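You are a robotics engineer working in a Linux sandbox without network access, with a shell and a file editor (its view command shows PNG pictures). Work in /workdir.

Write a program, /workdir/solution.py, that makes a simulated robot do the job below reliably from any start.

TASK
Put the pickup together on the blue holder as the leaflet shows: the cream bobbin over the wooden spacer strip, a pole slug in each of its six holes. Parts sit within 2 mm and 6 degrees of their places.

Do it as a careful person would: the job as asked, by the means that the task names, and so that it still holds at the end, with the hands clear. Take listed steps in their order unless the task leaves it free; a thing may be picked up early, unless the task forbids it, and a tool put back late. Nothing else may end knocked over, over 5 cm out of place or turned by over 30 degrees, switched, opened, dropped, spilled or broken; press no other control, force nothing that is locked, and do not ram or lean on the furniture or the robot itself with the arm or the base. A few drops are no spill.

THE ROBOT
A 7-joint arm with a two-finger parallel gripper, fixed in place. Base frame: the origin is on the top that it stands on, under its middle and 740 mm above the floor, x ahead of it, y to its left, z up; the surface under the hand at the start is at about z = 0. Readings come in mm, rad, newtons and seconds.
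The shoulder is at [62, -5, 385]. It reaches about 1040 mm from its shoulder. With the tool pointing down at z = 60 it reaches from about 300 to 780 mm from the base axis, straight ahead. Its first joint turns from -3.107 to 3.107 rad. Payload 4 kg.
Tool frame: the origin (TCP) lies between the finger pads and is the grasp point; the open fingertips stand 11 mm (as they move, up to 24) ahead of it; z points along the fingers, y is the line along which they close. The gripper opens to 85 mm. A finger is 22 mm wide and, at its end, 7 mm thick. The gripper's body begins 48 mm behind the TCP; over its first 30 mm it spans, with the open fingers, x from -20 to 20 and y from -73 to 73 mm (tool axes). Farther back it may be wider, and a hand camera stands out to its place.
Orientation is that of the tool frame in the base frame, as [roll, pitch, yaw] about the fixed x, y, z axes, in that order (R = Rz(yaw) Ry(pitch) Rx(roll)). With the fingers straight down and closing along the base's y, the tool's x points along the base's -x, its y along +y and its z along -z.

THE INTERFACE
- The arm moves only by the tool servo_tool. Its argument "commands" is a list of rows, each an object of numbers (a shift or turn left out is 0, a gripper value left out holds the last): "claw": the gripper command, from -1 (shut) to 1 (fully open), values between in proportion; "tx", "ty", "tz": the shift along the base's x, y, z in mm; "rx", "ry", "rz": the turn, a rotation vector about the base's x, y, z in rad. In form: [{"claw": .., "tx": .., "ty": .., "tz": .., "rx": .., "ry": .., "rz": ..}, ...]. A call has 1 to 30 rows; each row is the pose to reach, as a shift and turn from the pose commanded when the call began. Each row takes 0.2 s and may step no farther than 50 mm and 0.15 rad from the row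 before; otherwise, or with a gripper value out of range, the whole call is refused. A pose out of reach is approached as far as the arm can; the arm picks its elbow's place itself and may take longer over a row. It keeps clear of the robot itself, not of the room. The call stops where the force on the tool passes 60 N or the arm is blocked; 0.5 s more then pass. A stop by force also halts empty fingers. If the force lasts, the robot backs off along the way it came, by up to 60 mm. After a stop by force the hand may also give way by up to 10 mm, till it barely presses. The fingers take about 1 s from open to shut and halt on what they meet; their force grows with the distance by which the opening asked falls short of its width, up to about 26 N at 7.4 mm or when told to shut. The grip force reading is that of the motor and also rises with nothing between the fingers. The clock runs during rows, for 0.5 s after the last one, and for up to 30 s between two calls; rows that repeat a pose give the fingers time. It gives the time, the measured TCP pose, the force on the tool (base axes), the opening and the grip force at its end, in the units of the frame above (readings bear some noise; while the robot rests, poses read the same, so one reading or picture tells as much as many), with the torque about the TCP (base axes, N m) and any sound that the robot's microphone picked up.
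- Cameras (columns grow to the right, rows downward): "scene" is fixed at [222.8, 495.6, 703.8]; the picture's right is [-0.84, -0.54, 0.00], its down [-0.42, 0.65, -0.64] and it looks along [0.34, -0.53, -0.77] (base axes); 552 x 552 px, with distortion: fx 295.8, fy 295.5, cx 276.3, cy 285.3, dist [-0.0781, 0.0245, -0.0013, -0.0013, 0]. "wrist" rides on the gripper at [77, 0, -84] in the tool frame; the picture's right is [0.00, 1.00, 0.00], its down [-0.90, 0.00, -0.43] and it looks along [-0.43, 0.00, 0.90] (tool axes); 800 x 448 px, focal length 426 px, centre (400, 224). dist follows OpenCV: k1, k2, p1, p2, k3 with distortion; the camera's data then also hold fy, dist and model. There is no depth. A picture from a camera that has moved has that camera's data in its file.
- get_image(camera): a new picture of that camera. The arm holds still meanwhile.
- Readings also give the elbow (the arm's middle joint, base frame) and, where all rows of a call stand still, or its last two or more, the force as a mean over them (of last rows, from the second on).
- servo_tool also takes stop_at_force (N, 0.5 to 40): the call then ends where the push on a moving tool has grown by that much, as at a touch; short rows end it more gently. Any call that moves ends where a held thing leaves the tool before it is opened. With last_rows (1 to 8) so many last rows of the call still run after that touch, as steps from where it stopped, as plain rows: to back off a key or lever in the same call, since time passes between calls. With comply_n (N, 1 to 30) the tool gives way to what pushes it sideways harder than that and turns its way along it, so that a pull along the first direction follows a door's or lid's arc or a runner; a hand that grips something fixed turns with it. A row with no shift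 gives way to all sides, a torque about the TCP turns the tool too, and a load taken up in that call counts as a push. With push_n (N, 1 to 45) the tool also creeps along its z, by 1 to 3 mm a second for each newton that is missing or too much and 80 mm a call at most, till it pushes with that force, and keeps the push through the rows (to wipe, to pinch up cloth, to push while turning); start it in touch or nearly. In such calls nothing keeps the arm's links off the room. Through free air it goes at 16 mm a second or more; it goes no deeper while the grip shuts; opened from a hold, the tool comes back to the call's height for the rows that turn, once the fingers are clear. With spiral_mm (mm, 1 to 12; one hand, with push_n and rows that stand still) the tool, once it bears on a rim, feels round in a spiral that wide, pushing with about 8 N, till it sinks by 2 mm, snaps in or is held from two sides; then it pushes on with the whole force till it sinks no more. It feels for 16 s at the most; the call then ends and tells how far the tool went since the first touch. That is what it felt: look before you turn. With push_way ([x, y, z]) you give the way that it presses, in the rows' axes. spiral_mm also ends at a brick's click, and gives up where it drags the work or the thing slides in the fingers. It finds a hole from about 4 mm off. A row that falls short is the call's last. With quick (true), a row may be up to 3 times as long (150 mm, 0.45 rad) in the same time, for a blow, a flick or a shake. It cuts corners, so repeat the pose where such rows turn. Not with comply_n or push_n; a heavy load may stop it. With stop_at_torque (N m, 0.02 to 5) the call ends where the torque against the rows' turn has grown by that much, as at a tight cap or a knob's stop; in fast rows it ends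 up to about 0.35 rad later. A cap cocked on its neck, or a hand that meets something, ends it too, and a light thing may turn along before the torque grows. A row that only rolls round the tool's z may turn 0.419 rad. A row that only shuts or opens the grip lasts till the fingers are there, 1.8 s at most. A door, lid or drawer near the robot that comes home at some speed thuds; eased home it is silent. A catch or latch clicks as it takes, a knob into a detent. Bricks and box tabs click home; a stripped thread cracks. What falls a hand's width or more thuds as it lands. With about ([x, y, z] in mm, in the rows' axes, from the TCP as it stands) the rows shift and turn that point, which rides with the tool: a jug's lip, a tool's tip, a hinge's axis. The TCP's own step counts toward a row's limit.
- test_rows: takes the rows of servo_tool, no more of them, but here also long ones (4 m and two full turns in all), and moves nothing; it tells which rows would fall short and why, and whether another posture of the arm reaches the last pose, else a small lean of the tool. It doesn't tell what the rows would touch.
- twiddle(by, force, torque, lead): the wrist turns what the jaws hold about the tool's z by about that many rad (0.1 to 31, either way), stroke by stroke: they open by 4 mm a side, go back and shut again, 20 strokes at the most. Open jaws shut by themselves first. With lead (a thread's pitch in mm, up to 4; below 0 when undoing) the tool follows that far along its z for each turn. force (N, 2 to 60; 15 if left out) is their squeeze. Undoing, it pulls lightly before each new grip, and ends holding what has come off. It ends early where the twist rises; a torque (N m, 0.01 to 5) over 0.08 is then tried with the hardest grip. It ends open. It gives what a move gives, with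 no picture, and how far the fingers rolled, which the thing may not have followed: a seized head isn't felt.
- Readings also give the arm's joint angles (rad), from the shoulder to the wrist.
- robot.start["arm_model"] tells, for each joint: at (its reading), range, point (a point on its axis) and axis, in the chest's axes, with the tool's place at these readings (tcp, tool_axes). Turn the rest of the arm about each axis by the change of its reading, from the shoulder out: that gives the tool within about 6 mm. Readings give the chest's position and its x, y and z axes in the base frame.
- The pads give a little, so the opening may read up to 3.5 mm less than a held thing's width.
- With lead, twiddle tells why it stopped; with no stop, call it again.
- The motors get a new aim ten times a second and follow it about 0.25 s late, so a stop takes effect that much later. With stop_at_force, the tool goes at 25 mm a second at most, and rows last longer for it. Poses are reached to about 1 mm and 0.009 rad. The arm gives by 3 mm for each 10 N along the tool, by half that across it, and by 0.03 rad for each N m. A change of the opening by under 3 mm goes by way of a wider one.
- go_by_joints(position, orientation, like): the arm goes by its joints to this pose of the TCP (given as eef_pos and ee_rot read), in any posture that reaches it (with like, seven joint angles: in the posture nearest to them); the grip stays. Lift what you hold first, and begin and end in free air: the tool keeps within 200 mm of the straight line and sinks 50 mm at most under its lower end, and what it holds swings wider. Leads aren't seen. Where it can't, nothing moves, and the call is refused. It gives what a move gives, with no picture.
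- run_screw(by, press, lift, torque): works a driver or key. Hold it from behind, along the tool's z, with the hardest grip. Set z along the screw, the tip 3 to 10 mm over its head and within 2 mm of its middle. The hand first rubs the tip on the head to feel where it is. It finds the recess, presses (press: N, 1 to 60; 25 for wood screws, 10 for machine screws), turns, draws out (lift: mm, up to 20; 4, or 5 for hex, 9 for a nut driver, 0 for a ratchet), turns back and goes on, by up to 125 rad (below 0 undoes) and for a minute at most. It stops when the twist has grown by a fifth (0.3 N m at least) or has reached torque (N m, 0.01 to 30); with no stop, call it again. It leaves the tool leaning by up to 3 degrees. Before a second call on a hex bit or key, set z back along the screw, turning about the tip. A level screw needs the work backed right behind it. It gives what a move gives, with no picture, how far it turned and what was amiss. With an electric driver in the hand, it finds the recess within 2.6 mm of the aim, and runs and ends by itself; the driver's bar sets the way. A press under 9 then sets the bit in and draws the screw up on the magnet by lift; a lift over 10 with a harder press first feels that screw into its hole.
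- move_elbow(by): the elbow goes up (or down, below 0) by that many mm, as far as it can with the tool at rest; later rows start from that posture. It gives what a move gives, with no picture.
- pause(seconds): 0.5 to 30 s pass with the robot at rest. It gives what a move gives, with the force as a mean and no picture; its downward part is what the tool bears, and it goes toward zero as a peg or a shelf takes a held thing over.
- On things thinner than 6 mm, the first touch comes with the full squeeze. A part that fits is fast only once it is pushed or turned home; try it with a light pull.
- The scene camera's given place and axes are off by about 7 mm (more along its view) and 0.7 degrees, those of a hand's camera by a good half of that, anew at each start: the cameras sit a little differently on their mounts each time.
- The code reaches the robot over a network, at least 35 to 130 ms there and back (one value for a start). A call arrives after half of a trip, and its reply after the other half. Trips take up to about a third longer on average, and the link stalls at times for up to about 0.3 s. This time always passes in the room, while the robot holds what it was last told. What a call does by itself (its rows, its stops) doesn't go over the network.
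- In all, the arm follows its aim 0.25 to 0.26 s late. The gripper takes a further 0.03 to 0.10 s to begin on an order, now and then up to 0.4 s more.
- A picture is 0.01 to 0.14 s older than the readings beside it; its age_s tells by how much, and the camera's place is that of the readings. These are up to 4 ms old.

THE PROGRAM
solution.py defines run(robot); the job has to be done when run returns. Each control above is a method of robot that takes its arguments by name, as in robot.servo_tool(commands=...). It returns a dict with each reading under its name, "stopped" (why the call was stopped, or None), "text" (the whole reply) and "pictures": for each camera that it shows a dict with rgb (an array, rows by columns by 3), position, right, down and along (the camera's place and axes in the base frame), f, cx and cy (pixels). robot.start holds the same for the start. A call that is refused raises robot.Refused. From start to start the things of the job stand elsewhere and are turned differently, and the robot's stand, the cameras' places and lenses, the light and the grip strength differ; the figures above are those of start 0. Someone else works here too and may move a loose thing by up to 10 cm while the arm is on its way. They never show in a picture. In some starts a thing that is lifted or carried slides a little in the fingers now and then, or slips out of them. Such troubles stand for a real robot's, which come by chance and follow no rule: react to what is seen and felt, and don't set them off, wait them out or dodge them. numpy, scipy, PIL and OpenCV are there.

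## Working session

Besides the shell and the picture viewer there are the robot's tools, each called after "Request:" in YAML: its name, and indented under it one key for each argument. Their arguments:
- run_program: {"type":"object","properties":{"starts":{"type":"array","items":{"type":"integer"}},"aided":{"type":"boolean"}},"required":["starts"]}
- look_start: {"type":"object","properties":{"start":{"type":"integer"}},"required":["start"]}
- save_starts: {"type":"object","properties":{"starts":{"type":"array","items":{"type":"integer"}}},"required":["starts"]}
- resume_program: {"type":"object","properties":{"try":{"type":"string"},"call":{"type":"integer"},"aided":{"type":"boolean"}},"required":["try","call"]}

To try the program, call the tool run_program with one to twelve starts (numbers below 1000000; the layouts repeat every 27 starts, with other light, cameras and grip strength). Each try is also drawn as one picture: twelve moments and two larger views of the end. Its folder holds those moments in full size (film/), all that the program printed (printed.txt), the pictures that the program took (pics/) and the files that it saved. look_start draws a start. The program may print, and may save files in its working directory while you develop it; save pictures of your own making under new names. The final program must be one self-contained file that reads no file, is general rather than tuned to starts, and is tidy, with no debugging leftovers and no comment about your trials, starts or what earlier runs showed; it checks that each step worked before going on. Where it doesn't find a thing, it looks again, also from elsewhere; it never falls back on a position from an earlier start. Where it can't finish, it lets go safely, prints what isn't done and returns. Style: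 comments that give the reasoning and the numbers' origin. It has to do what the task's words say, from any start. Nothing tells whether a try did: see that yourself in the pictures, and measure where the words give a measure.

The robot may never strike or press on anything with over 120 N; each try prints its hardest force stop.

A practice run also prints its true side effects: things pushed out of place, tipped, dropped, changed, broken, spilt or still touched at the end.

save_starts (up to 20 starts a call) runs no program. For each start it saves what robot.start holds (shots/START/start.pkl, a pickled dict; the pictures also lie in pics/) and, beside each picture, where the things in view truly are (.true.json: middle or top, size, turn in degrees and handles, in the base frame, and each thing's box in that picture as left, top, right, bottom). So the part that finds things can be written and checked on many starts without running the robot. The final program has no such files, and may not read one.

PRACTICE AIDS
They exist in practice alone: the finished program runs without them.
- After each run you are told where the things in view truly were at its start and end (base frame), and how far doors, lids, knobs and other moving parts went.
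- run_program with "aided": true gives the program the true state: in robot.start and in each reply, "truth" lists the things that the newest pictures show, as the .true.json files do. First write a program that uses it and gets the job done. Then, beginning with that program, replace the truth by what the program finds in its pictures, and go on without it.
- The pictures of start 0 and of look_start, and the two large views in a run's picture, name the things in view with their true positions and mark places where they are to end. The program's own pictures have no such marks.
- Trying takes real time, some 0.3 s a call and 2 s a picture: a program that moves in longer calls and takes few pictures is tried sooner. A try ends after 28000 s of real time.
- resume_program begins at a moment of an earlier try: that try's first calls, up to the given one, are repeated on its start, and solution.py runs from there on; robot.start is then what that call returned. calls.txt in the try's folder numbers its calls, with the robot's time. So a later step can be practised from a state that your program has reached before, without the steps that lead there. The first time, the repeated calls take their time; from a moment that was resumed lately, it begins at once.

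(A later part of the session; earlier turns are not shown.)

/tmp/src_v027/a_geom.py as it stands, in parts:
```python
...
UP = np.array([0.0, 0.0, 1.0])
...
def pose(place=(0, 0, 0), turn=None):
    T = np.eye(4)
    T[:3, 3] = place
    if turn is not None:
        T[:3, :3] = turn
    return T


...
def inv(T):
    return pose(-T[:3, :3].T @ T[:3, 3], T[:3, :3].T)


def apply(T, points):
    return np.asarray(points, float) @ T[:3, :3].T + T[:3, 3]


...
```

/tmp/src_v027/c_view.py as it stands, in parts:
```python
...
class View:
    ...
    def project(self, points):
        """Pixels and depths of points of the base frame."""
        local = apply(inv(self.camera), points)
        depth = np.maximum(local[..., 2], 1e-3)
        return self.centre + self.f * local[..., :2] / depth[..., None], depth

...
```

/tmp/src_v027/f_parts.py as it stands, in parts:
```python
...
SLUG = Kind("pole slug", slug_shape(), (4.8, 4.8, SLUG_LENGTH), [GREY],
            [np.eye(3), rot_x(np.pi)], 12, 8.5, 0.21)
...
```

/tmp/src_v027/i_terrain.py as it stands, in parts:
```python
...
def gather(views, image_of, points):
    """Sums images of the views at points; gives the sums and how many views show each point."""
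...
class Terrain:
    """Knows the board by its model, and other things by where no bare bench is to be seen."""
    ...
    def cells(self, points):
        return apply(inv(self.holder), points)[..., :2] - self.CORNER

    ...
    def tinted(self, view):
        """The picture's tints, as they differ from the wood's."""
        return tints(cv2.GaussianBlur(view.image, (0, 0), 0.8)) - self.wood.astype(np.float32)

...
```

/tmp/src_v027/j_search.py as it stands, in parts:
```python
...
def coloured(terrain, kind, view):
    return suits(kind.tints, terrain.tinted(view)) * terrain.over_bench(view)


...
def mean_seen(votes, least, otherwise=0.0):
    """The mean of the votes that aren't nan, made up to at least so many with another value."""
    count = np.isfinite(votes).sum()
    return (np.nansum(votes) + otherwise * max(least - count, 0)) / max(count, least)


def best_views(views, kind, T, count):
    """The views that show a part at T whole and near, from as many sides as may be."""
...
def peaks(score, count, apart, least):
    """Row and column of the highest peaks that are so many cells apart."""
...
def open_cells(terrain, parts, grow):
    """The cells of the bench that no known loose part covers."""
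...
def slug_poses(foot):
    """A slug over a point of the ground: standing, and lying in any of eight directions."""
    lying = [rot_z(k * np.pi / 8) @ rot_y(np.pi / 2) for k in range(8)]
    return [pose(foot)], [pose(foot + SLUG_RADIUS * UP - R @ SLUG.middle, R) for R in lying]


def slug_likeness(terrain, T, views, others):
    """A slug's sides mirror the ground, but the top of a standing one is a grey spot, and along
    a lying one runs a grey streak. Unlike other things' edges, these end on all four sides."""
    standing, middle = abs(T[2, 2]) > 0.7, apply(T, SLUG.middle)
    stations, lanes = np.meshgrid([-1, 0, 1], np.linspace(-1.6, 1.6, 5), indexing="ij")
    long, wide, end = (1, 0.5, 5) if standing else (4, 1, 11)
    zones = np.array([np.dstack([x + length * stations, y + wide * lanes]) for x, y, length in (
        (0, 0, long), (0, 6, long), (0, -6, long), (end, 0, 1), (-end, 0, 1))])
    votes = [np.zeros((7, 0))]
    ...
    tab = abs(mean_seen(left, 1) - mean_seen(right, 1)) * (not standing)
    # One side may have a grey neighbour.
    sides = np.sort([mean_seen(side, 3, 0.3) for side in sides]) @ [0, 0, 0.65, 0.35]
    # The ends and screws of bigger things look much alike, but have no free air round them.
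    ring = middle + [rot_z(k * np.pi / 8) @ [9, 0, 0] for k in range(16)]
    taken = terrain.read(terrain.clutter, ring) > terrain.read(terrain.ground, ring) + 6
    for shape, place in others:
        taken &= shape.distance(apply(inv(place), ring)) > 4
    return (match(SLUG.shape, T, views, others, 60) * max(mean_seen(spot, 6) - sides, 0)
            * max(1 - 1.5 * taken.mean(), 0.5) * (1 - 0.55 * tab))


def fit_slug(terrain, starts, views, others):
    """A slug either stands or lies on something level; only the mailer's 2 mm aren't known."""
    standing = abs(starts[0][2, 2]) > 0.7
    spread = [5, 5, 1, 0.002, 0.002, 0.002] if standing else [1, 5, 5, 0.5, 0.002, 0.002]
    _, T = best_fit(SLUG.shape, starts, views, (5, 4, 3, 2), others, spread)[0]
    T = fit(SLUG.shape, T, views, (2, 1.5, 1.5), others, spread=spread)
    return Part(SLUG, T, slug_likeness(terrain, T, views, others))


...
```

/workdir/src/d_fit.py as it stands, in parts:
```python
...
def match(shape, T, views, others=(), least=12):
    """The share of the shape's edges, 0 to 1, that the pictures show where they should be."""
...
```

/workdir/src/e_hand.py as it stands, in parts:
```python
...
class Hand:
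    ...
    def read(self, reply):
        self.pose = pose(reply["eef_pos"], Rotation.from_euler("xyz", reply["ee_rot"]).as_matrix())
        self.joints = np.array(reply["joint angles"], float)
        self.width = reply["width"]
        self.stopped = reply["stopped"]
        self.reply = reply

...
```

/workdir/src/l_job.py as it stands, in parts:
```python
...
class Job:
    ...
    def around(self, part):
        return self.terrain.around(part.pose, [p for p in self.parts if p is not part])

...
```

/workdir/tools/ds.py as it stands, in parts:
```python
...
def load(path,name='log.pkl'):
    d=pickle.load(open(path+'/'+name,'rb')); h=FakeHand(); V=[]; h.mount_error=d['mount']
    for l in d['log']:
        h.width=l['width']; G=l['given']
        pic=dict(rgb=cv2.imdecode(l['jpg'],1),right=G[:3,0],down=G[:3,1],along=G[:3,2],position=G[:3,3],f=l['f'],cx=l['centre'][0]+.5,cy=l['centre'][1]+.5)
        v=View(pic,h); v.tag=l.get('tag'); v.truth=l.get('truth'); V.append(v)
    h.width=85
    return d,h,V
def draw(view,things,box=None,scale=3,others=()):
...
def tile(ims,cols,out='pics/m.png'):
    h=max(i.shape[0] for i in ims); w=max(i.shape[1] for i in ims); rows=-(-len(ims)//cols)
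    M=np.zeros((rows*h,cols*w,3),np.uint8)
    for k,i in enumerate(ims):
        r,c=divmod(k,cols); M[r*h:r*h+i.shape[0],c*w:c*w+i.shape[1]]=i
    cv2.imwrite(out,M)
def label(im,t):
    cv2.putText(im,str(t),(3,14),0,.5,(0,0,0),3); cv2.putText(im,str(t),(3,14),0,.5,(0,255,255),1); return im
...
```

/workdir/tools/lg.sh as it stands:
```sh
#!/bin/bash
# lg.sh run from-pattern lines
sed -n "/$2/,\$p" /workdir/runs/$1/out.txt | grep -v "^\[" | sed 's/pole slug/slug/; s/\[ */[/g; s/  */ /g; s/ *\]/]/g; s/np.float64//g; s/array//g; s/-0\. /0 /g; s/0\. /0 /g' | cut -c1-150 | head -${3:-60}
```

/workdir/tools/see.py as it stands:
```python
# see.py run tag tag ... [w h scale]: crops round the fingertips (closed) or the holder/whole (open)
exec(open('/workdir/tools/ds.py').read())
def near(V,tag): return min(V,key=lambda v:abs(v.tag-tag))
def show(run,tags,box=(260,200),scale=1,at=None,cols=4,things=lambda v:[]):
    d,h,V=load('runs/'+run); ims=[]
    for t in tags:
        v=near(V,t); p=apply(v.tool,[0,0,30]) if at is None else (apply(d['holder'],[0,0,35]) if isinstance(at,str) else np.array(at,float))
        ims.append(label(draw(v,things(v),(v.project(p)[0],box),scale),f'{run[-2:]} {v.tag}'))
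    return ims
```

Request:
run_program:
  starts: [2,4,7,10,11,12,13,14,15]
  aided: true

```text
start 2: the program ran to its end; ended at 765 s after 672 calls; force stops 0; side effects: none; picture: runs/029_start2/film.png
truly, at the start (base frame, mm): pickup baseplate middle [610.0, 440.0, 20.0], turned -180.0 degrees; bar magnet middle [491.0, 480.0, 11.0], turned -35.0 degrees; spacer strip middle [610.0, 331.0, 19.0], turned -180.0 degrees; black bobbin middle [186.0, 389.0, 6.0], turned 147.0 degrees; cream bobbin middle [412.0, 478.0, 15.0], turned -28.0 degrees; pole slug middle [549.0, 483.0, 16.0], turned 15.0 degrees; tailpiece middle [520.0, 190.0, 7.0], turned 177.0 degrees; thumbwheel middle [510.0, 60.0, 25.0], turned 180.0 degrees; saddle bridge middle [583.0, 190.0, 7.0], turned -177.0 degrees; string box middle [405.0, 172.0, 9.0], turned -177.0 degrees; dome knob middle [583.0, 90.0, 9.0], turned -180.0 degrees; thumbwheel middle [510.0, 20.0, 25.0], turned 180.0 degrees; knob box middle [405.0, 250.0, 11.0], turned 176.0 degrees; pick tin middle [405.0, 96.0, 9.0], turned 178.0 degrees; thumbwheel block middle [510.0, 20.0, 15.0], turned 180.0 degrees; dome knob middle [583.0, 32.0, 9.0], turned -180.0 degrees
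truly, at the end (base frame, mm): pickup baseplate middle [470.0, 395.0, 36.0], turned 180.0 degrees; black bobbin middle [469.0, 405.0, 45.0], turned 0.0 degrees; cream bobbin middle [470.0, 386.0, 45.0], turned 0.0 degrees; pole slug middle [475.0, 386.0, 45.0], turned -174.0 degrees; pole slug middle [455.0, 386.0, 45.0], turned 167.0 degrees; pole slug middle [495.0, 386.0, 45.0], turned -22.0 degrees; pole slug middle [485.0, 386.0, 45.0], turned -45.0 degrees; pole slug middle [446.0, 386.0, 45.0], turned -53.0 degrees; pole slug middle [465.0, 386.0, 45.0], turned -29.0 degrees; pickup holder middle [470.0, 395.0, 20.0], turned 180.0 degrees; pickup parts board middle [470.0, 395.0, 9.0], turned 180.0 degrees; knob box middle [405.0, 250.0, 11.0], turned 176.0 degrees; string box middle [405.0, 172.0, 9.0], turned -177.0 degrees; tailpiece middle [520.0, 190.0, 7.0], turned 177.0 degrees; green mailer left inner wall middle [296.0, 175.0, 2.0], turned to -0.0 degrees (shut 90.0, open 0.0); green mailer left front ear middle [217.0, 256.0, 2.0], turned to -0.0 degrees (shut 90.0, open 0.0)
truly, parts that move: green mailer left front ear turns from 90 (shut) to 0 (open) degrees: -0 at the start, -0 to -0 on the way, -0 at the end; green mailer left inner wall turns from 90 (shut) to 0 (open) degrees: -0 at the start, -0 to -0 on the way, -0 at the end; green mailer left wall top turns from 90 (shut) to 0 (open) degrees: -0 at the start, -0 to -0 on the way, -0 at the end; green mailer left outer wall turns from 90 (shut) to 0 (open) degrees: -0 at the start, -0 to -0 on the way, -0 at the end; green mailer left back ear turns from 90 (shut) to 0 (open) degrees: 0 at the start, 0 to 0 on the way, 0 at the end; green mailer front wall turns from 90 (shut) to 0 (open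) degrees: 0 at the start, 0 to 0 on the way, 0 at the end; green mailer back wall turns from 90 (shut) to 0 (open) degrees: -0 at the start, -0 to -0 on the way, -0 at the end; green mailer right front ear turns from 90 (shut) to 0 (open) degrees: -0 at the start, -0 to -0 on the way, -0 at the end
baseplate: stopped in row 6: the held thing left the tool; the commanded pose is now the measured one
baseplate: the fingers didn't get it
The pickup is put together.
t 994 cpu 127 calls 672

start 4: the program ran to its end; ended at 963 s after 800 calls; force stops 0; side effects: none; picture: runs/029_start4/film.png
truly, at the start (base frame, mm): pickup baseplate middle [484.0, -71.0, 11.0], turned 140.0 degrees; bar magnet middle [579.0, -61.0, 16.0], turned -34.0 degrees; spacer strip middle [524.0, -56.0, 19.0], turned 135.0 degrees; black bobbin middle [203.0, 111.0, 8.0], turned -132.0 degrees; cream bobbin middle [619.0, -11.0, 15.0], turned -152.0 degrees; pole slug middle [327.0, 326.0, 7.0], turned -22.0 degrees; pole slug middle [619.0, 97.0, 7.0], turned 42.0 degrees; pole slug middle [332.0, 90.0, 2.0], turned 138.0 degrees; pole slug middle [577.0, 26.0, 16.0], turned -167.0 degrees; pole slug middle [506.0, 162.0, 16.0], turned 80.0 degrees; pole slug middle [475.0, 247.0, 7.0], turned -134.0 degrees; pickup holder middle [470.0, 89.0, 20.0], turned 135.0 degrees; pickup parts board middle [470.0, 89.0, 9.0], turned 135.0 degrees; green mailer left front ear middle [150.0, 193.0, 2.0], turned to -0.0 degrees (shut 90.0, open 0.0); green mailer front wall middle [78.0, 286.0, 2.0], turned to 0.0 degrees (shut 90.0, open 0.0)
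truly, at the end (base frame, mm): saddle bridge middle [405.0, -136.0, 7.0], turned 138.0 degrees; dome knob middle [335.0, -207.0, 9.0], turned 135.0 degrees; tailpiece middle [361.0, -92.0, 7.0], turned 132.0 degrees; guitar body middle [524.0, -386.0, 32.0], turned 135.0 degrees; dome knob middle [294.0, -248.0, 9.0], turned 135.0 degrees; thumbwheel middle [262.0, -177.0, 25.0], turned 135.0 degrees; thumbwheel middle [233.0, -205.0, 25.0], turned 135.0 degrees; dome knob middle [253.0, -289.0, 9.0], turned 135.0 degrees; thumbwheel block middle [233.0, -205.0, 15.0], turned 135.0 degrees; switch tip middle [205.0, -233.0, 23.0], turned 135.0 degrees; string box middle [267.0, -23.0, 9.0], turned 138.0 degrees; knob box middle [322.0, 32.0, 11.0], turned 131.0 degrees; pick tin middle [213.0, -77.0, 9.0], turned 133.0 degrees; pickup holder middle [470.0, 89.0, 20.0], turned 135.0 degrees; pickup parts board middle [470.0, 89.0, 9.0], turned 135.0 degrees; leaflet middle [797.0, -227.0, 133.0], turned 138.0 degrees
truly, parts that move: green mailer left front ear turns from 90 (shut) to 0 (open) degrees: -0 at the start, -0 to -0 on the way, -0 at the end; green mailer front wall turns from 90 (shut) to 0 (open) degrees: 0 at the start, 0 to 0 on the way, 0 at the end; green mailer left inner wall turns from 90 (shut) to 0 (open) degrees: 0 at the start, 0 to 0 on the way, -0 at the end; green mailer left wall top turns from 90 (shut) to 0 (open) degrees: -0 at the start, -0 to -0 on the way, -0 at the end; green mailer left outer wall turns from 90 (shut) to 0 (open) degrees: -0 at the start, -0 to -0 on the way, 0 at the end; green mailer right front ear turns from 90 (shut) to 0 (open) degrees: -0 at the start, -0 to -0 on the way, 0 at the end; green mailer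 right lid wing turns from 90 (shut) to 0 (open) degrees: -0 at the start, -0 to -0 on the way, -0 at the end; green mailer back wall turns from 90 (shut) to 0 (open) degrees: -0 at the start, -0 to -0 on the way, -0 at the end
pole slug: it wasn't found
pole slug: it wasn't found
Stopped: the pole slug couldn't be put in.
Not in place: pole slug.
t 1168 cpu 136 calls 800

start 7: the program ran to its end; ended at 556 s after 511 calls; force stops 0; side effects: none; picture: runs/029_start7/film.png
truly, at the start (base frame, mm): pickup baseplate middle [568.0, 406.0, 20.0], turned 88.0 degrees; bar magnet middle [491.0, 502.0, 8.0], turned 121.0 degrees; spacer strip middle [610.0, 331.0, 19.0], turned 180.0 degrees; black bobbin middle [520.0, 230.0, 6.0], turned 135.0 degrees; cream bobbin middle [332.0, 512.0, 6.0], turned -9.0 degrees; pole slug middle [534.0, 342.0, 16.0], turned -88.0 degrees; pole slug middle [481.0, 349.0, 16.0], turned -113.0 degrees; pole slug middle [452.0, 316.0, 16.0], turned 91.0 degrees; tailpiece middle [503.0, 160.0, 7.0], turned 164.0 degrees; string box middle [405.0, 172.0, 9.0], turned -177.0 degrees; knob box middle [405.0, 250.0, 11.0], turned 176.0 degrees; thumbwheel middle [510.0, 60.0, 25.0], turned 180.0 degrees; saddle bridge middle [583.0, 190.0, 7.0], turned -177.0 degrees; pick tin middle [405.0, 96.0, 9.0], turned 178.0 degrees; dome knob middle [583.0, 90.0, 9.0], turned -180.0 degrees; thumbwheel middle [510.0, 20.0, 25.0], turned 180.0 degrees
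truly, at the end (base frame, mm): pickup baseplate middle [470.0, 396.0, 36.0], turned -180.0 degrees; black bobbin middle [470.0, 405.0, 45.0], turned -180.0 degrees; cream bobbin middle [470.0, 385.0, 44.0], turned 0.0 degrees; pole slug middle [495.0, 386.0, 45.0], turned 148.0 degrees; pole slug middle [485.0, 386.0, 45.0], turned -107.0 degrees; pole slug middle [455.0, 386.0, 45.0], turned -145.0 degrees; pole slug middle [465.0, 386.0, 45.0], turned 162.0 degrees; pole slug middle [445.0, 386.0, 45.0], turned 43.0 degrees; pole slug middle [475.0, 386.0, 45.0], turned -169.0 degrees; knob box middle [405.0, 250.0, 11.0], turned 176.0 degrees; pickup holder middle [470.0, 395.0, 20.0], turned -180.0 degrees; pickup parts board middle [470.0, 395.0, 9.0], turned -180.0 degrees; string box middle [405.0, 172.0, 9.0], turned -177.0 degrees; tailpiece middle [503.0, 160.0, 7.0], turned 164.0 degrees; green mailer left inner wall middle [296.0, 175.0, 2.0], turned to -0.0 degrees (shut 90.0, open 0.0); saddle bridge middle [583.0, 190.0, 7.0], turned -177.0 degrees
truly, parts that move: green mailer left front ear turns from 90 (shut) to 0 (open) degrees: -0 at the start, -0 to -0 on the way, -0 at the end; green mailer left inner wall turns from 90 (shut) to 0 (open) degrees: -0 at the start, -0 to -0 on the way, -0 at the end; green mailer left wall top turns from 90 (shut) to 0 (open) degrees: -0 at the start, -0 to -0 on the way, -0 at the end; green mailer left outer wall turns from 90 (shut) to 0 (open) degrees: -0 at the start, -0 to -0 on the way, -0 at the end; green mailer front wall turns from 90 (shut) to 0 (open) degrees: 0 at the start, 0 to 0 on the way, 0 at the end; green mailer left back ear turns from 90 (shut) to 0 (open) degrees: 0 at the start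, 0 to 0 on the way, 0 at the end; green mailer back wall turns from 90 (shut) to 0 (open) degrees: -0 at the start, -0 to -0 on the way, -0 at the end; green mailer right front ear turns from 90 (shut) to 0 (open) degrees: -0 at the start, -0 to -0 on the way, -0 at the end
The pickup is put together.
t 765 cpu 71 calls 511

start 10: the program ran to its end; ended at 560 s after 556 calls; force stops 0; side effects: none; picture: runs/029_start10/film.png
truly, at the start (base frame, mm): pickup baseplate middle [654.0, 455.0, 20.0], turned 158.0 degrees; bar magnet middle [396.0, 363.0, 11.0], turned 4.0 degrees; spacer strip middle [660.0, 331.0, 19.0], turned -180.0 degrees; black bobbin middle [450.0, 479.0, 15.0], turned -72.0 degrees; cream bobbin middle [254.0, 432.0, 6.0], turned -84.0 degrees; pole slug middle [663.0, 253.0, 7.0], turned 41.0 degrees; pole slug middle [643.0, 403.0, 16.0], turned -48.0 degrees; pole slug middle [564.0, 472.0, 16.0], turned 50.0 degrees; pole slug middle [638.0, 312.0, 16.0], turned -109.0 degrees; pole slug middle [425.0, 337.0, 16.0], turned 68.0 degrees; knob box middle [455.0, 250.0, 11.0], turned 176.0 degrees; string box middle [455.0, 172.0, 9.0], turned -177.0 degrees; tailpiece middle [570.0, 190.0, 7.0], turned 177.0 degrees; pickup holder middle [520.0, 395.0, 20.0], turned -180.0 degrees; pick tin middle [455.0, 96.0, 9.0], turned 178.0 degrees; pickup parts board middle [520.0, 395.0, 9.0], turned -180.0 degrees
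truly, at the end (base frame, mm): pickup baseplate middle [521.0, 396.0, 36.0], turned -180.0 degrees; black bobbin middle [521.0, 406.0, 45.0], turned -180.0 degrees; cream bobbin middle [521.0, 386.0, 44.0], turned 0.0 degrees; pole slug middle [546.0, 386.0, 45.0], turned 20.0 degrees; pole slug middle [526.0, 386.0, 45.0], turned -39.0 degrees; pole slug middle [495.0, 386.0, 45.0], turned -91.0 degrees; pole slug middle [516.0, 386.0, 45.0], turned 13.0 degrees; pole slug middle [536.0, 386.0, 45.0], turned 135.0 degrees; pole slug middle [506.0, 386.0, 45.0], turned 13.0 degrees; pickup holder middle [520.0, 395.0, 20.0], turned -180.0 degrees; pickup parts board middle [520.0, 395.0, 9.0], turned 180.0 degrees; knob box middle [455.0, 250.0, 11.0], turned 176.0 degrees; string box middle [455.0, 172.0, 9.0], turned -177.0 degrees; tailpiece middle [570.0, 190.0, 7.0], turned 177.0 degrees; saddle bridge middle [633.0, 190.0, 7.0], turned -177.0 degrees; green mailer left inner wall middle [346.0, 175.0, 2.0], turned to -0.0 degrees (shut 90.0, open 0.0)
truly, parts that move: green mailer left inner wall turns from 90 (shut) to 0 (open) degrees: -0 at the start, -0 to -0 on the way, -0 at the end; green mailer left front ear turns from 90 (shut) to 0 (open) degrees: -0 at the start, -0 to -0 on the way, -0 at the end; green mailer left wall top turns from 90 (shut) to 0 (open) degrees: -0 at the start, -0 to -0 on the way, -0 at the end; green mailer left outer wall turns from 90 (shut) to 0 (open) degrees: -0 at the start, -0 to -0 on the way, -0 at the end; green mailer left back ear turns from 90 (shut) to 0 (open) degrees: 0 at the start, 0 to 0 on the way, 0 at the end; green mailer front wall turns from 90 (shut) to 0 (open) degrees: 0 at the start, 0 to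 0 on the way, 0 at the end; green mailer back wall turns from 90 (shut) to 0 (open) degrees: -0 at the start, -0 to -0 on the way, -0 at the end; green mailer right front ear turns from 90 (shut) to 0 (open) degrees: -0 at the start, -0 to -0 on the way, -0 at the end
pole slug: the fingers didn't get it
The pickup is put together.
t 767 cpu 53 calls 556

start 11: the program ran to its end; ended at 761 s after 664 calls; force stops 0; side effects: none; picture: runs/029_start11/film.png
truly, at the start (base frame, mm): pickup baseplate middle [617.0, 403.0, 20.0], turned -89.0 degrees; bar magnet middle [306.0, 267.0, 2.0], turned 96.0 degrees; spacer strip middle [610.0, 331.0, 19.0], turned 180.0 degrees; black bobbin middle [188.0, 456.0, 6.0], turned -140.0 degrees; cream bobbin middle [477.0, 467.0, 15.0], turned 36.0 degrees; pole slug middle [603.0, 256.0, 7.0], turned 124.0 degrees; pole slug middle [470.0, 247.0, 7.0], turned 42.0 degrees; thumbwheel middle [510.0, 20.0, 25.0], turned 180.0 degrees; switch tip middle [510.0, -20.0, 23.0], turned -180.0 degrees; thumbwheel middle [510.0, 60.0, 25.0], turned 180.0 degrees; dome knob middle [583.0, 32.0, 9.0], turned -180.0 degrees; dome knob middle [583.0, -26.0, 9.0], turned -180.0 degrees; thumbwheel block middle [510.0, 20.0, 15.0], turned -180.0 degrees; dome knob middle [583.0, 90.0, 9.0], turned -180.0 degrees; pick tin middle [405.0, 96.0, 9.0], turned 178.0 degrees; tailpiece middle [520.0, 190.0, 7.0], turned 177.0 degrees
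truly, at the end (base frame, mm): pickup baseplate middle [471.0, 395.0, 36.0], turned -180.0 degrees; pole slug middle [236.0, 453.0, 2.0], turned 90.0 degrees; pickup parts board middle [470.0, 395.0, 9.0], turned -180.0 degrees; pickup holder middle [470.0, 395.0, 20.0], turned -180.0 degrees; knob box middle [405.0, 250.0, 11.0], turned 176.0 degrees; green mailer left front ear middle [217.0, 256.0, 2.0], turned to -0.0 degrees (shut 90.0, open 0.0); green mailer left inner wall middle [296.0, 175.0, 2.0], turned to -0.0 degrees (shut 90.0, open 0.0); green mailer left wall top middle [263.0, 175.0, 2.0], turned to -0.0 degrees (shut 90.0, open 0.0); string box middle [405.0, 172.0, 9.0], turned -177.0 degrees; green mailer left outer wall middle [229.0, 175.0, 2.0], turned to -0.0 degrees (shut 90.0, open 0.0); green mailer front wall middle [100.0, 257.0, 2.0], turned to 0.0 degrees (shut 90.0, open 0.0); tailpiece middle [520.0, 190.0, 7.0], turned 177.0 degrees; green mailer middle [100.0, 175.0, 2.0], turned 180.0 degrees; pick tin middle [405.0, 96.0, 9.0], turned 178.0 degrees; saddle bridge middle [583.0, 190.0, 7.0], turned -177.0 degrees; green mailer left back ear middle [217.0, 94.0, 2.0], turned to 0.0 degrees (shut 90.0, open 0.0)
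truly, parts that move: green mailer left inner wall turns from 90 (shut) to 0 (open) degrees: -0 at the start, -0 to -0 on the way, -0 at the end; green mailer left front ear turns from 90 (shut) to 0 (open) degrees: -0 at the start, -0 to -0 on the way, -0 at the end; green mailer left wall top turns from 90 (shut) to 0 (open) degrees: -0 at the start, -0 to -0 on the way, -0 at the end; green mailer left outer wall turns from 90 (shut) to 0 (open) degrees: -0 at the start, -0 to -0 on the way, -0 at the end; green mailer left back ear turns from 90 (shut) to 0 (open) degrees: 0 at the start, 0 to 0 on the way, 0 at the end; green mailer front wall turns from 90 (shut) to 0 (open) degrees: 0 at the start, 0 to 0 on the way, 0 at the end; green mailer back wall turns from 90 (shut) to 0 (open) degrees: -0 at the start, -0 to -0 on the way, -0 at the end; green mailer right front ear turns from 90 (shut) to 0 (open) degrees: -0 at the start, -0 to -0 on the way, -0 at the end
pole slug: it wasn't found
pole slug: it wasn't found
Stopped: the pole slug couldn't be put in.
Not in place: pole slug, pole slug.
t 975 cpu 132 calls 664

start 12: the program ran to its end; ended at 743 s after 711 calls; force stops 0; side effects: none; picture: runs/029_start12/film.png
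truly, at the start (base frame, mm): pickup baseplate middle [583.0, 477.0, 16.0], turned -69.0 degrees; bar magnet middle [311.0, 262.0, 2.0], turned 55.0 degrees; spacer strip middle [610.0, 331.0, 19.0], turned 180.0 degrees; black bobbin middle [180.0, 350.0, 6.0], turned 180.0 degrees; cream bobbin middle [470.0, 331.0, 15.0], turned 180.0 degrees; pole slug middle [352.0, 479.0, 16.0], turned 91.0 degrees; pole slug middle [452.0, 500.0, 2.0], turned 12.0 degrees; pole slug middle [314.0, 345.0, 16.0], turned 82.0 degrees; pole slug middle [460.0, 295.0, 7.0], turned -11.0 degrees; pole slug middle [420.0, 509.0, 7.0], turned 162.0 degrees; green mailer left front ear middle [217.0, 256.0, 2.0], turned to -0.0 degrees (shut 90.0, open 0.0); green mailer front wall middle [100.0, 257.0, 2.0], turned to 0.0 degrees (shut 90.0, open 0.0); green mailer middle [100.0, 175.0, 2.0], turned 180.0 degrees; green mailer left outer wall middle [229.0, 175.0, 2.0], turned to -0.0 degrees (shut 90.0, open 0.0); green mailer left wall top middle [263.0, 175.0, 2.0], turned to -0.0 degrees (shut 90.0, open 0.0); green mailer left inner wall middle [296.0, 175.0, 2.0], turned to -0.0 degrees (shut 90.0, open 0.0)
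truly, at the end (base frame, mm): pickup baseplate middle [471.0, 396.0, 36.0], turned 180.0 degrees; black bobbin middle [471.0, 406.0, 45.0], turned 180.0 degrees; cream bobbin middle [471.0, 386.0, 44.0], turned 180.0 degrees; pole slug middle [456.0, 387.0, 45.0], turned -135.0 degrees; pole slug middle [496.0, 386.0, 45.0], turned 37.0 degrees; pole slug middle [446.0, 387.0, 45.0], turned 14.0 degrees; pole slug middle [486.0, 386.0, 45.0], turned 14.0 degrees; pole slug middle [476.0, 386.0, 45.0], turned -109.0 degrees; pole slug middle [466.0, 387.0, 45.0], turned 63.0 degrees; knob box middle [405.0, 250.0, 11.0], turned 176.0 degrees; pickup holder middle [470.0, 395.0, 20.0], turned 180.0 degrees; pickup parts board middle [470.0, 395.0, 9.0], turned 180.0 degrees; string box middle [405.0, 172.0, 9.0], turned -177.0 degrees; tailpiece middle [520.0, 190.0, 7.0], turned 177.0 degrees; green mailer left inner wall middle [296.0, 175.0, 2.0], turned to -0.0 degrees (shut 90.0, open 0.0); saddle bridge middle [583.0, 190.0, 7.0], turned -177.0 degrees
truly, parts that move: green mailer left front ear turns from 90 (shut) to 0 (open) degrees: -0 at the start, -0 to -0 on the way, -0 at the end; green mailer front wall turns from 90 (shut) to 0 (open) degrees: 0 at the start, 0 to 0 on the way, 0 at the end; green mailer left outer wall turns from 90 (shut) to 0 (open) degrees: -0 at the start, -0 to -0 on the way, -0 at the end; green mailer left wall top turns from 90 (shut) to 0 (open) degrees: -0 at the start, -0 to -0 on the way, -0 at the end; green mailer left inner wall turns from 90 (shut) to 0 (open) degrees: -0 at the start, -0 to -0 on the way, -0 at the end; green mailer left back ear turns from 90 (shut) to 0 (open) degrees: 0 at the start, 0 to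 0 on the way, 0 at the end; green mailer back wall turns from 90 (shut) to 0 (open) degrees: -0 at the start, -0 to -0 on the way, -0 at the end; green mailer right front ear turns from 90 (shut) to 0 (open) degrees: -0 at the start, -0 to -0 on the way, -0 at the end
pole slug: the fingers didn't get it
The pickup is put together.
t 992 cpu 81 calls 711

start 13: the program ran to its end; ended at 575 s after 483 calls; force stops 0; side effects: none; picture: runs/029_start13/film.png
truly, at the start (base frame, mm): pickup baseplate middle [609.0, 480.0, 16.0], turned 72.0 degrees; bar magnet middle [550.0, 233.0, 2.0], turned -102.0 degrees; spacer strip middle [610.0, 331.0, 19.0], turned 180.0 degrees; black bobbin middle [409.0, 488.0, 14.0], turned -106.0 degrees; cream bobbin middle [583.0, 401.0, 15.0], turned 4.0 degrees; pole slug middle [330.0, 384.0, 16.0], turned -160.0 degrees; pole slug middle [456.0, 473.0, 16.0], turned 75.0 degrees; pole slug middle [645.0, 280.0, 7.0], turned -120.0 degrees; pole slug middle [336.0, 508.0, 7.0], turned -92.0 degrees; pole slug middle [362.0, 316.0, 16.0], turned 125.0 degrees; knob box middle [405.0, 250.0, 11.0], turned 176.0 degrees; green mailer left inner wall middle [296.0, 175.0, 2.0], turned to -0.0 degrees (shut 90.0, open 0.0); string box middle [405.0, 172.0, 9.0], turned -177.0 degrees; green mailer left front ear middle [217.0, 256.0, 2.0], turned to -0.0 degrees (shut 90.0, open 0.0); green mailer left wall top middle [263.0, 175.0, 2.0], turned to -0.0 degrees (shut 90.0, open 0.0); green mailer left outer wall middle [229.0, 175.0, 2.0], turned to -0.0 degrees (shut 90.0, open 0.0)
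truly, at the end (base frame, mm): pickup baseplate middle [471.0, 396.0, 36.0], turned -180.0 degrees; black bobbin middle [470.0, 406.0, 45.0], turned -180.0 degrees; cream bobbin middle [471.0, 386.0, 45.0], turned 0.0 degrees; pole slug middle [456.0, 386.0, 45.0], turned -127.0 degrees; pole slug middle [466.0, 386.0, 45.0], turned 105.0 degrees; pole slug middle [476.0, 386.0, 45.0], turned 32.0 degrees; pole slug middle [486.0, 387.0, 45.0], turned -135.0 degrees; pole slug middle [446.0, 387.0, 45.0], turned 165.0 degrees; pole slug middle [496.0, 386.0, 45.0], turned 65.0 degrees; pickup holder middle [470.0, 395.0, 20.0], turned -180.0 degrees; pickup parts board middle [470.0, 395.0, 9.0], turned 180.0 degrees; knob box middle [405.0, 250.0, 11.0], turned 176.0 degrees; string box middle [405.0, 172.0, 9.0], turned -177.0 degrees; tailpiece middle [520.0, 190.0, 7.0], turned 177.0 degrees; saddle bridge middle [583.0, 190.0, 7.0], turned -177.0 degrees; green mailer left inner wall middle [296.0, 175.0, 2.0], turned to -0.0 degrees (shut 90.0, open 0.0)
truly, parts that move: green mailer left inner wall turns from 90 (shut) to 0 (open) degrees: -0 at the start, -0 to -0 on the way, -0 at the end; green mailer left front ear turns from 90 (shut) to 0 (open) degrees: -0 at the start, -0 to -0 on the way, -0 at the end; green mailer left wall top turns from 90 (shut) to 0 (open) degrees: -0 at the start, -0 to -0 on the way, -0 at the end; green mailer left outer wall turns from 90 (shut) to 0 (open) degrees: -0 at the start, -0 to -0 on the way, -0 at the end; green mailer left back ear turns from 90 (shut) to 0 (open) degrees: 0 at the start, 0 to 0 on the way, 0 at the end; green mailer front wall turns from 90 (shut) to 0 (open) degrees: 0 at the start, 0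 to 0 on the way, 0 at the end; green mailer back wall turns from 90 (shut) to 0 (open) degrees: -0 at the start, -0 to -0 on the way, -0 at the end; green mailer right front ear turns from 90 (shut) to 0 (open) degrees: -0 at the start, -0 to -0 on the way, -0 at the end
The pickup is put together.
t 730 cpu 51 calls 483

start 14: the program ran to its end; ended at 554 s after 493 calls; force stops 0; side effects: none; picture: runs/029_start14/film.png
truly, at the start (base frame, mm): pickup baseplate middle [736.0, -186.0, 17.0], turned -42.0 degrees; bar magnet middle [574.0, -211.0, 2.0], turned -84.0 degrees; spacer strip middle [665.0, -197.0, 19.0], turned 135.0 degrees; black bobbin middle [373.0, 125.0, 6.0], turned 129.0 degrees; cream bobbin middle [400.0, -39.0, 6.0], turned 119.0 degrees; pole slug middle [451.0, 170.0, 7.0], turned -145.0 degrees; pole slug middle [445.0, -30.0, 7.0], turned 151.0 degrees; pole slug middle [464.0, 187.0, 7.0], turned 140.0 degrees; pole slug middle [658.0, 13.0, 16.0], turned -5.0 degrees; pickup holder middle [612.0, -53.0, 20.0], turned 135.0 degrees; pickup parts board middle [612.0, -53.0, 9.0], turned 135.0 degrees; green mailer left front ear middle [334.0, 27.0, 2.0], turned to -0.0 degrees (shut 90.0, open 0.0); knob box middle [463.0, -109.0, 11.0], turned 131.0 degrees; green mailer front wall middle [252.0, 111.0, 2.0], turned to 0.0 degrees (shut 90.0, open 0.0); green mailer left inner wall middle [333.0, -85.0, 2.0], turned to -0.0 degrees (shut 90.0, open 0.0); green mailer left wall top middle [310.0, -62.0, 2.0], turned to -0.0 degrees (shut 90.0, open 0.0)
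truly, at the end (base frame, mm): pickup baseplate middle [611.0, -53.0, 36.0], turned 135.0 degrees; black bobbin middle [618.0, -46.0, 45.0], turned 135.0 degrees; cream bobbin middle [604.0, -60.0, 44.0], turned 135.0 degrees; pole slug middle [593.0, -49.0, 45.0], turned 160.0 degrees; pole slug middle [600.0, -56.0, 45.0], turned 60.0 degrees; pole slug middle [607.0, -63.0, 45.0], turned 164.0 degrees; pole slug middle [622.0, -77.0, 45.0], turned -71.0 degrees; pole slug middle [615.0, -70.0, 45.0], turned -88.0 degrees; pole slug middle [586.0, -43.0, 45.0], turned 150.0 degrees; knob box middle [463.0, -109.0, 11.0], turned 131.0 degrees; pickup holder middle [612.0, -53.0, 20.0], turned 135.0 degrees; pickup parts board middle [612.0, -53.0, 9.0], turned 135.0 degrees; string box middle [408.0, -165.0, 9.0], turned 138.0 degrees; tailpiece middle [502.0, -233.0, 7.0], turned 132.0 degrees; green mailer left inner wall middle [333.0, -85.0, 2.0], turned to -0.0 degrees (shut 90.0, open 0.0); saddle bridge middle [547.0, -278.0, 7.0], turned 138.0 degrees
truly, parts that move: green mailer left front ear turns from 90 (shut) to 0 (open) degrees: -0 at the start, -0 to -0 on the way, -0 at the end; green mailer front wall turns from 90 (shut) to 0 (open) degrees: 0 at the start, 0 to 0 on the way, 0 at the end; green mailer left inner wall turns from 90 (shut) to 0 (open) degrees: -0 at the start, -0 to -0 on the way, -0 at the end; green mailer left wall top turns from 90 (shut) to 0 (open) degrees: -0 at the start, -0 to -0 on the way, -0 at the end; green mailer left outer wall turns from 90 (shut) to 0 (open) degrees: -0 at the start, -0 to -0 on the way, -0 at the end; green mailer left back ear turns from 90 (shut) to 0 (open) degrees: 0 at the start, 0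 to 0 on the way, 0 at the end; green mailer back wall turns from 90 (shut) to 0 (open) degrees: -0 at the start, -0 to -0 on the way, -0 at the end; green mailer right front ear turns from 90 (shut) to 0 (open) degrees: -0 at the start, -0 to -0 on the way, -0 at the end
The pickup is put together.
t 754 cpu 56 calls 493

start 15: the program ran to its end; ended at 640 s after 539 calls; force stops 0; side effects: none; picture: runs/029_start15/film.png
truly, at the start (base frame, mm): pickup baseplate middle [593.0, 418.0, 20.0], turned -126.0 degrees; bar magnet middle [519.0, 490.0, 6.0], turned -2.0 degrees; spacer strip middle [610.0, 331.0, 19.0], turned 180.0 degrees; black bobbin middle [309.0, 313.0, 15.0], turned -160.0 degrees; cream bobbin middle [506.0, 300.0, 14.0], turned -35.0 degrees; pole slug middle [189.0, 409.0, 7.0], turned 120.0 degrees; pole slug middle [272.0, 430.0, 16.0], turned 95.0 degrees; pole slug middle [416.0, 292.0, 7.0], turned -163.0 degrees; pole slug middle [243.0, 519.0, 7.0], turned 43.0 degrees; green mailer right front ear middle [-17.0, 256.0, 2.0], turned to -0.0 degrees (shut 90.0, open 0.0); green mailer front wall middle [100.0, 257.0, 2.0], turned to 0.0 degrees (shut 90.0, open 0.0); green mailer left front ear middle [217.0, 256.0, 2.0], turned to -0.0 degrees (shut 90.0, open 0.0); green mailer right outer wall middle [-29.0, 175.0, 2.0], turned to -0.0 degrees (shut 90.0, open 0.0); green mailer middle [100.0, 175.0, 2.0], turned 180.0 degrees; green mailer right wall top middle [-63.0, 175.0, 2.0], turned to -0.0 degrees (shut 90.0, open 0.0); green mailer right inner wall middle [-96.0, 175.0, 2.0], turned to -0.0 degrees (shut 90.0, open 0.0)
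truly, at the end (base frame, mm): pickup baseplate middle [470.0, 396.0, 36.0], turned -180.0 degrees; black bobbin middle [470.0, 406.0, 45.0], turned -180.0 degrees; cream bobbin middle [470.0, 386.0, 44.0], turned 0.0 degrees; pole slug middle [495.0, 387.0, 45.0], turned -52.0 degrees; pole slug middle [446.0, 387.0, 45.0], turned -3.0 degrees; pole slug middle [466.0, 387.0, 45.0], turned 45.0 degrees; pole slug middle [485.0, 386.0, 45.0], turned 41.0 degrees; pole slug middle [476.0, 386.0, 45.0], turned 107.0 degrees; pole slug middle [455.0, 387.0, 45.0], turned -49.0 degrees; knob box middle [405.0, 250.0, 11.0], turned 176.0 degrees; pickup holder middle [470.0, 395.0, 20.0], turned -180.0 degrees; pickup parts board middle [470.0, 395.0, 9.0], turned -180.0 degrees; string box middle [405.0, 172.0, 9.0], turned -177.0 degrees; tailpiece middle [520.0, 190.0, 7.0], turned 177.0 degrees; green mailer left inner wall middle [296.0, 175.0, 2.0], turned to -0.0 degrees (shut 90.0, open 0.0); pick tin middle [405.0, 96.0, 9.0], turned 178.0 degrees
truly, parts that move: green mailer right front ear turns from 90 (shut) to 0 (open) degrees: -0 at the start, -0 to -0 on the way, -0 at the end; green mailer front wall turns from 90 (shut) to 0 (open) degrees: 0 at the start, 0 to 0 on the way, 0 at the end; green mailer left front ear turns from 90 (shut) to 0 (open) degrees: -0 at the start, -0 to -0 on the way, -0 at the end; green mailer right outer wall turns from 90 (shut) to 0 (open) degrees: -0 at the start, -0 to -0 on the way, -0 at the end; green mailer right wall top turns from 90 (shut) to 0 (open) degrees: -0 at the start, -0 to -0 on the way, -0 at the end; green mailer right inner wall turns from 90 (shut) to 0 (open) degrees: -0 at the start, -0 to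 -0 on the way, -0 at the end; green mailer left inner wall turns from 90 (shut) to 0 (open) degrees: -0 at the start, -0 to -0 on the way, -0 at the end; green mailer left wall top turns from 90 (shut) to 0 (open) degrees: -0 at the start, -0 to -0 on the way, -0 at the end
The pickup is put together.
t 780 cpu 53 calls 539
```

```bash
cd /workdir; cat > /tmp/s.py <<'E'
exec(open('/workdir/tools/see.py').read())
ims=[]
for run in ('029_start4','029_start11'):
    d,h,V=load('runs/'+run); H=d['holder']
    seen={}
    for v in V[-130:]:
        for t in v.truth or []:
            if t['name']=='pole slug' and t['centre'][2]<40: seen[tuple(t['centre'])]=(t,v.tag)
    last=max(tag for t,tag in seen.values())
    for c,(t,tag) in seen.items():
        if tag<last-120: continue
        print(run,c,apply(inv(H),c).round(),t['tilt'],tag)
        L=best_views(V[-60:],SLUG,pose(np.array(c)-[0,0,7]),6)
        ims+=[label(draw(v,[],(v.project(np.array(c))[0],(64,64)),3),v.tag) for v in L]
tile(ims,6)
E
python3 /tmp/s.py; for s in 4 11; do tools/lg.sh 029_start$s "== pole slug" 400 | grep "search\|refit\|==" | tail -22; done
```

```text
029_start4 (332.0, 90.0, 2.0) [99. 97. -7.] 90 775
029_start11 (470.0, 247.0, 7.0) [  0. 148.  -1.] 0 654
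029_start11 (236.0, 453.0, 2.0) [234. -58.  -6.] 90 664
 refit slug 0.24>0.20 moved [-0.1 -1.8 -0.2] lean 90.0 T:[-1.5 -1.2 0.1] tilt 90
 search 6 [(([487., 75., 59.]), (0.19))]
 refit slug 0.19>0.08 moved [0.7 -0.6 -1.6] lean 0.0 T:[-4.4 -10.8 -12.6] tilt 0
 search 6 []
 search 18 []
 search 28 [(([408., -127., 6.]), (0.21))]
 refit slug 0.21>0.06 moved [0.3 -0.1 1.2] lean 0.0 T:none
 search 28 [(([415., -119., 6.]), (0.2))]
 refit slug 0.20>0.06 moved [0.8 -0.2 0.5] lean 0.0 T:none
 search 28 [(([423., -124., 6.]), (0.19))]
 refit slug 0.19>0.12 moved [-0.4 0 -1.5] lean 0.0 T:none
== slug call 669 t 788
 refit slug 0.00>0.00 moved [0 0 0.] lean 0.0 T:[7.1 -7.1 -0.9] tilt 0
 search 18 [(([332., 90., 4.]), (0.17))]
 refit slug 0.17>0.21 moved [0.8 0.4 -0.4] lean 90.0 T:[0.2 0.2 -0.7] tilt 90
 search 18 []
 search 28 [(([408., -126., 6.]), (0.18))]
 refit slug 0.18>0.04 moved [-0.2 0.3 1.1] lean 0.0 T:none
 search 28 [(([401., -134., 5.]), (0.18))]
 refit slug 0.18>0.06 moved [0.8 0.3 2.] lean 0.0 T:none
 search 28 [(([395., -141., 6.]), (0.19))]
 refit slug 0.19>0.06 moved [-0.6 0.1 1.] lean 0.0 T:none
== slug call 372 t 422
 refit slug 0.23>0.41 moved [-0.3 -0.1 0.4] lean 0.0 T:[-0.2 -0.3 0.3] tilt 0
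== slug call 402 t 452
 refit slug 0.41>1.00 moved [0 0 0.] lean 0.0 T:[-0.3 1. -0.4] tilt 0
== slug call 409 t 457
 refit slug 0.25>0.33 moved [1. -0.1 0.4] lean 90.0 T:[-4.8 -0.3 1.9] tilt 90
== slug call 422 t 479
 refit slug 0.33>0.09 moved [2.3 1.1 0.2] lean 90.0 T:[-6.6 0 4.2] tilt 90
 search 6 [(([240., 453., 3.]), (0.31)), (([431., 395., 34.]), (0.24))]
 refit slug 0.31>0.15 moved [0.3 -0.2 0.3] lean 90.0 T:[-4.3 0.1 -0.4] tilt 90
 search 6 [(([431., 395., 34.]), (0.24)), (([440., 395., 44.]), (0.22))]
 refit slug 0.24>0.00 moved [0 0.1 2.5] lean 0.0 T:[35. -8.9 8.9] tilt 0
 search 6 [(([440., 395., 44.]), (0.22)), (([421., 368., 24.]), (0.22))]
 refit slug 0.22>0.00 moved [-0.5 0.5 -0.6] lean 0.0 T:[26.5 -9.9 1.3] tilt 0
 search 18 []
 search 28 []
== slug call 558 t 640
 refit slug 0.00>0.00 moved [0 0 0.] lean 0.0 T:[9.5 0.1 -0.5] tilt 0
 search 18 []
 search 28 [(([239., 453., 1.]), (0.25))]
 refit slug 0.25>0.20 moved [-0.9 -0.3 -0.7] lean 90.0 T:[-2.3 0.2 -0.4] tilt 90
 search 28 []
```

View /workdir/pics/m.png

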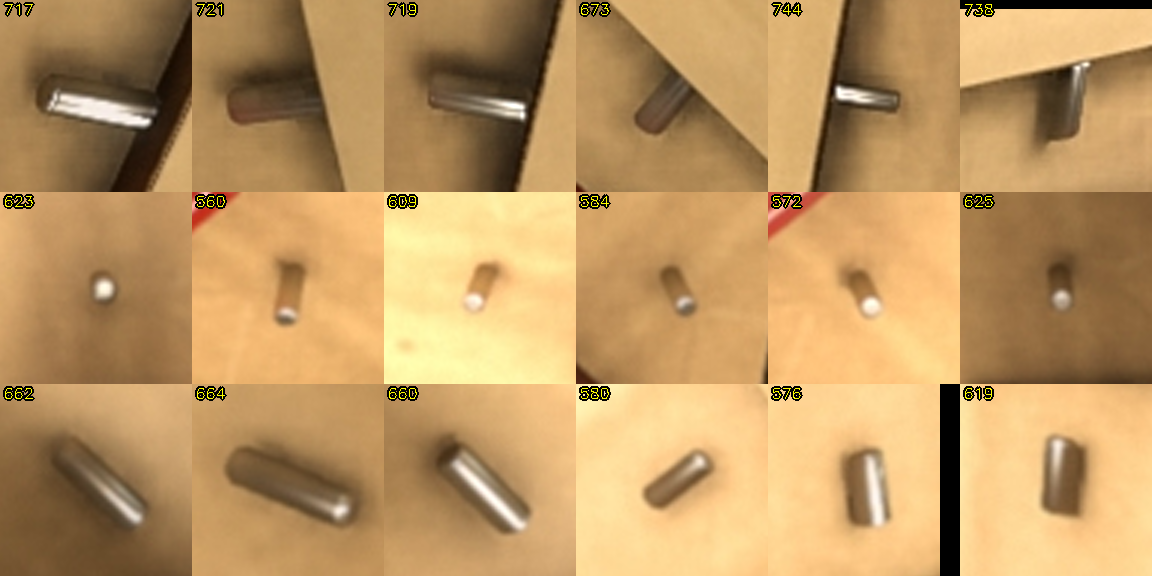

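```bash
cd /workdir; cat > /tmp/s.py <<'E'
exec(open('/workdir/tools/see.py').read())
src=open('/workdir/src/j_search.py').read()
i=src.index('def slug_likeness'); j=src.index('def fit_slug')
exec(src[i:j].replace("    return (match(SLUG","    print('   match %.2f spot %.2f sides %.2f taken %.2f tab %.2f'%(match(SLUG.shape, T, views, others, 60),mean_seen(spot, 6),sides,taken.mean(),tab))\n    return (match(SLUG"))
for run,c,ly,tags in (('029_start4',(332,90,2.4),1,[(669,712),(716,722)]),('029_start11',(470,247,7),0,[(558,598),(600,656)]),('029_start11',(236,453,2.4),1,[(558,598),(659,665)])):
    d,h,V=load('runs/'+run); H=d['holder']; k=[i for i,v in enumerate(V) if v.width<1][-1 if 0 else 1]
    ter=Terrain(H,V[k+1:k+19])
    for a,b in tags:
        W=[v for v in V if a<=v.tag<=b]; starts=slug_poses(np.array([*c[:2],0.]))[ly]
        near=best_views(W,SLUG,starts[0],5); p=fit_slug(ter,starts,near,ter.around(starts[0],[])); print(run,a,len(near),round(p.score,2),p.middle-c)
        if not ly:
            top=np.array([*c[:2],14.]); print([ (ter.tinted(v)[tuple(np.round(v.project(top)[0][::-1]).astype(int))].round(2),v.rgb[tuple(np.round(v.project(top)[0][::-1]).astype(int))]) for v in near])
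            grey={v:coloured(ter,SLUG,v) for v in W}; votes,seen=gather(W,grey.get,ter.grid+14*UP); votes/=np.maximum(seen,2); spot=cv2.GaussianBlur(votes,(0,0),.8)-cv2.blur(votes,(9,9))
            cc=(ter.cells(top)/2).round().astype(int); print('spot',spot[cc[1]-1:cc[1]+2,cc[0]-1:cc[0]+2].max(), [round(float(spot[r,c]),2) for r,c in peaks(spot*open_cells(ter,[],2),30,3,.08)][::3], 'clutter',ter.clutter[2*cc[1]-6:2*cc[1]+7:2,2*cc[0]-6:2*cc[0]+7:2].min())
E
python3 /tmp/s.py
```

```text
   match 0.51 spot 0.44 sides 0.10 taken 0.00 tab 0.00
029_start4 669 5 0.17 [-0.26 -0.4   0.77]
   match 0.46 spot 0.56 sides 0.10 taken 0.00 tab 0.00
029_start4 716 3 0.21 [-0.21 -0.2   0.3 ]
   match 0.51 spot 0.75 sides 0.00 taken 0.00 tab 0.00
029_start11 558 5 0.38 [ 0.53 -0.78 -0.36]
[(array([-0.09, -0.24,  0.19], dtype=float32), array([255, 234, 206], dtype=uint8)), (array([-0.02, -0.21, -0.18], dtype=float32), array([179, 155, 135], dtype=uint8)), (array([-0.07, -0.22,  0.15], dtype=float32), array([252, 228, 200], dtype=uint8)), (array([-0.13, -0.27,  0.25], dtype=float32), array([250, 242, 219], dtype=uint8)), (array([-0.01, -0.15, -0.37], dtype=float32), array([137, 114,  92], dtype=uint8))]
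spot 0.18851317 [0.53, 0.5, 0.47, 0.45, 0.37, 0.36, 0.35, 0.34, 0.33, 0.32] clutter 0.0
   match 0.49 spot 0.59 sides 0.00 taken 0.00 tab 0.00
029_start11 600 5 0.29 [ 0.53 -0.62 -0.09]
[(array([-0.1 , -0.24,  0.06], dtype=float32), array([230, 216, 188], dtype=uint8)), (array([-0.04, -0.14,  0.12], dtype=float32), array([243, 208, 165], dtype=uint8)), (array([-0.03, -0.18, -0.14], dtype=float32), array([169, 148, 121], dtype=uint8)), (array([-0.03, -0.18, -0.23], dtype=float32), array([175, 154, 127], dtype=uint8)), (array([ 0.09,  0.03, -0.45], dtype=float32), array([142, 106,  66], dtype=uint8))]
spot 0.14120463 [0.53, 0.4, 0.38, 0.34, 0.32, 0.3, 0.29, 0.27, 0.27, 0.26] clutter 0.0
   match 0.63 spot 0.46 sides 0.03 taken 0.00 tab 0.00
029_start11 558 5 0.27 [ 0.71 -0.02 -1.43]
   match 0.45 spot 0.65 sides 0.00 taken 0.00 tab 0.00
029_start11 659 3 0.29 [ 0.66 -0.32 -0.38]
```

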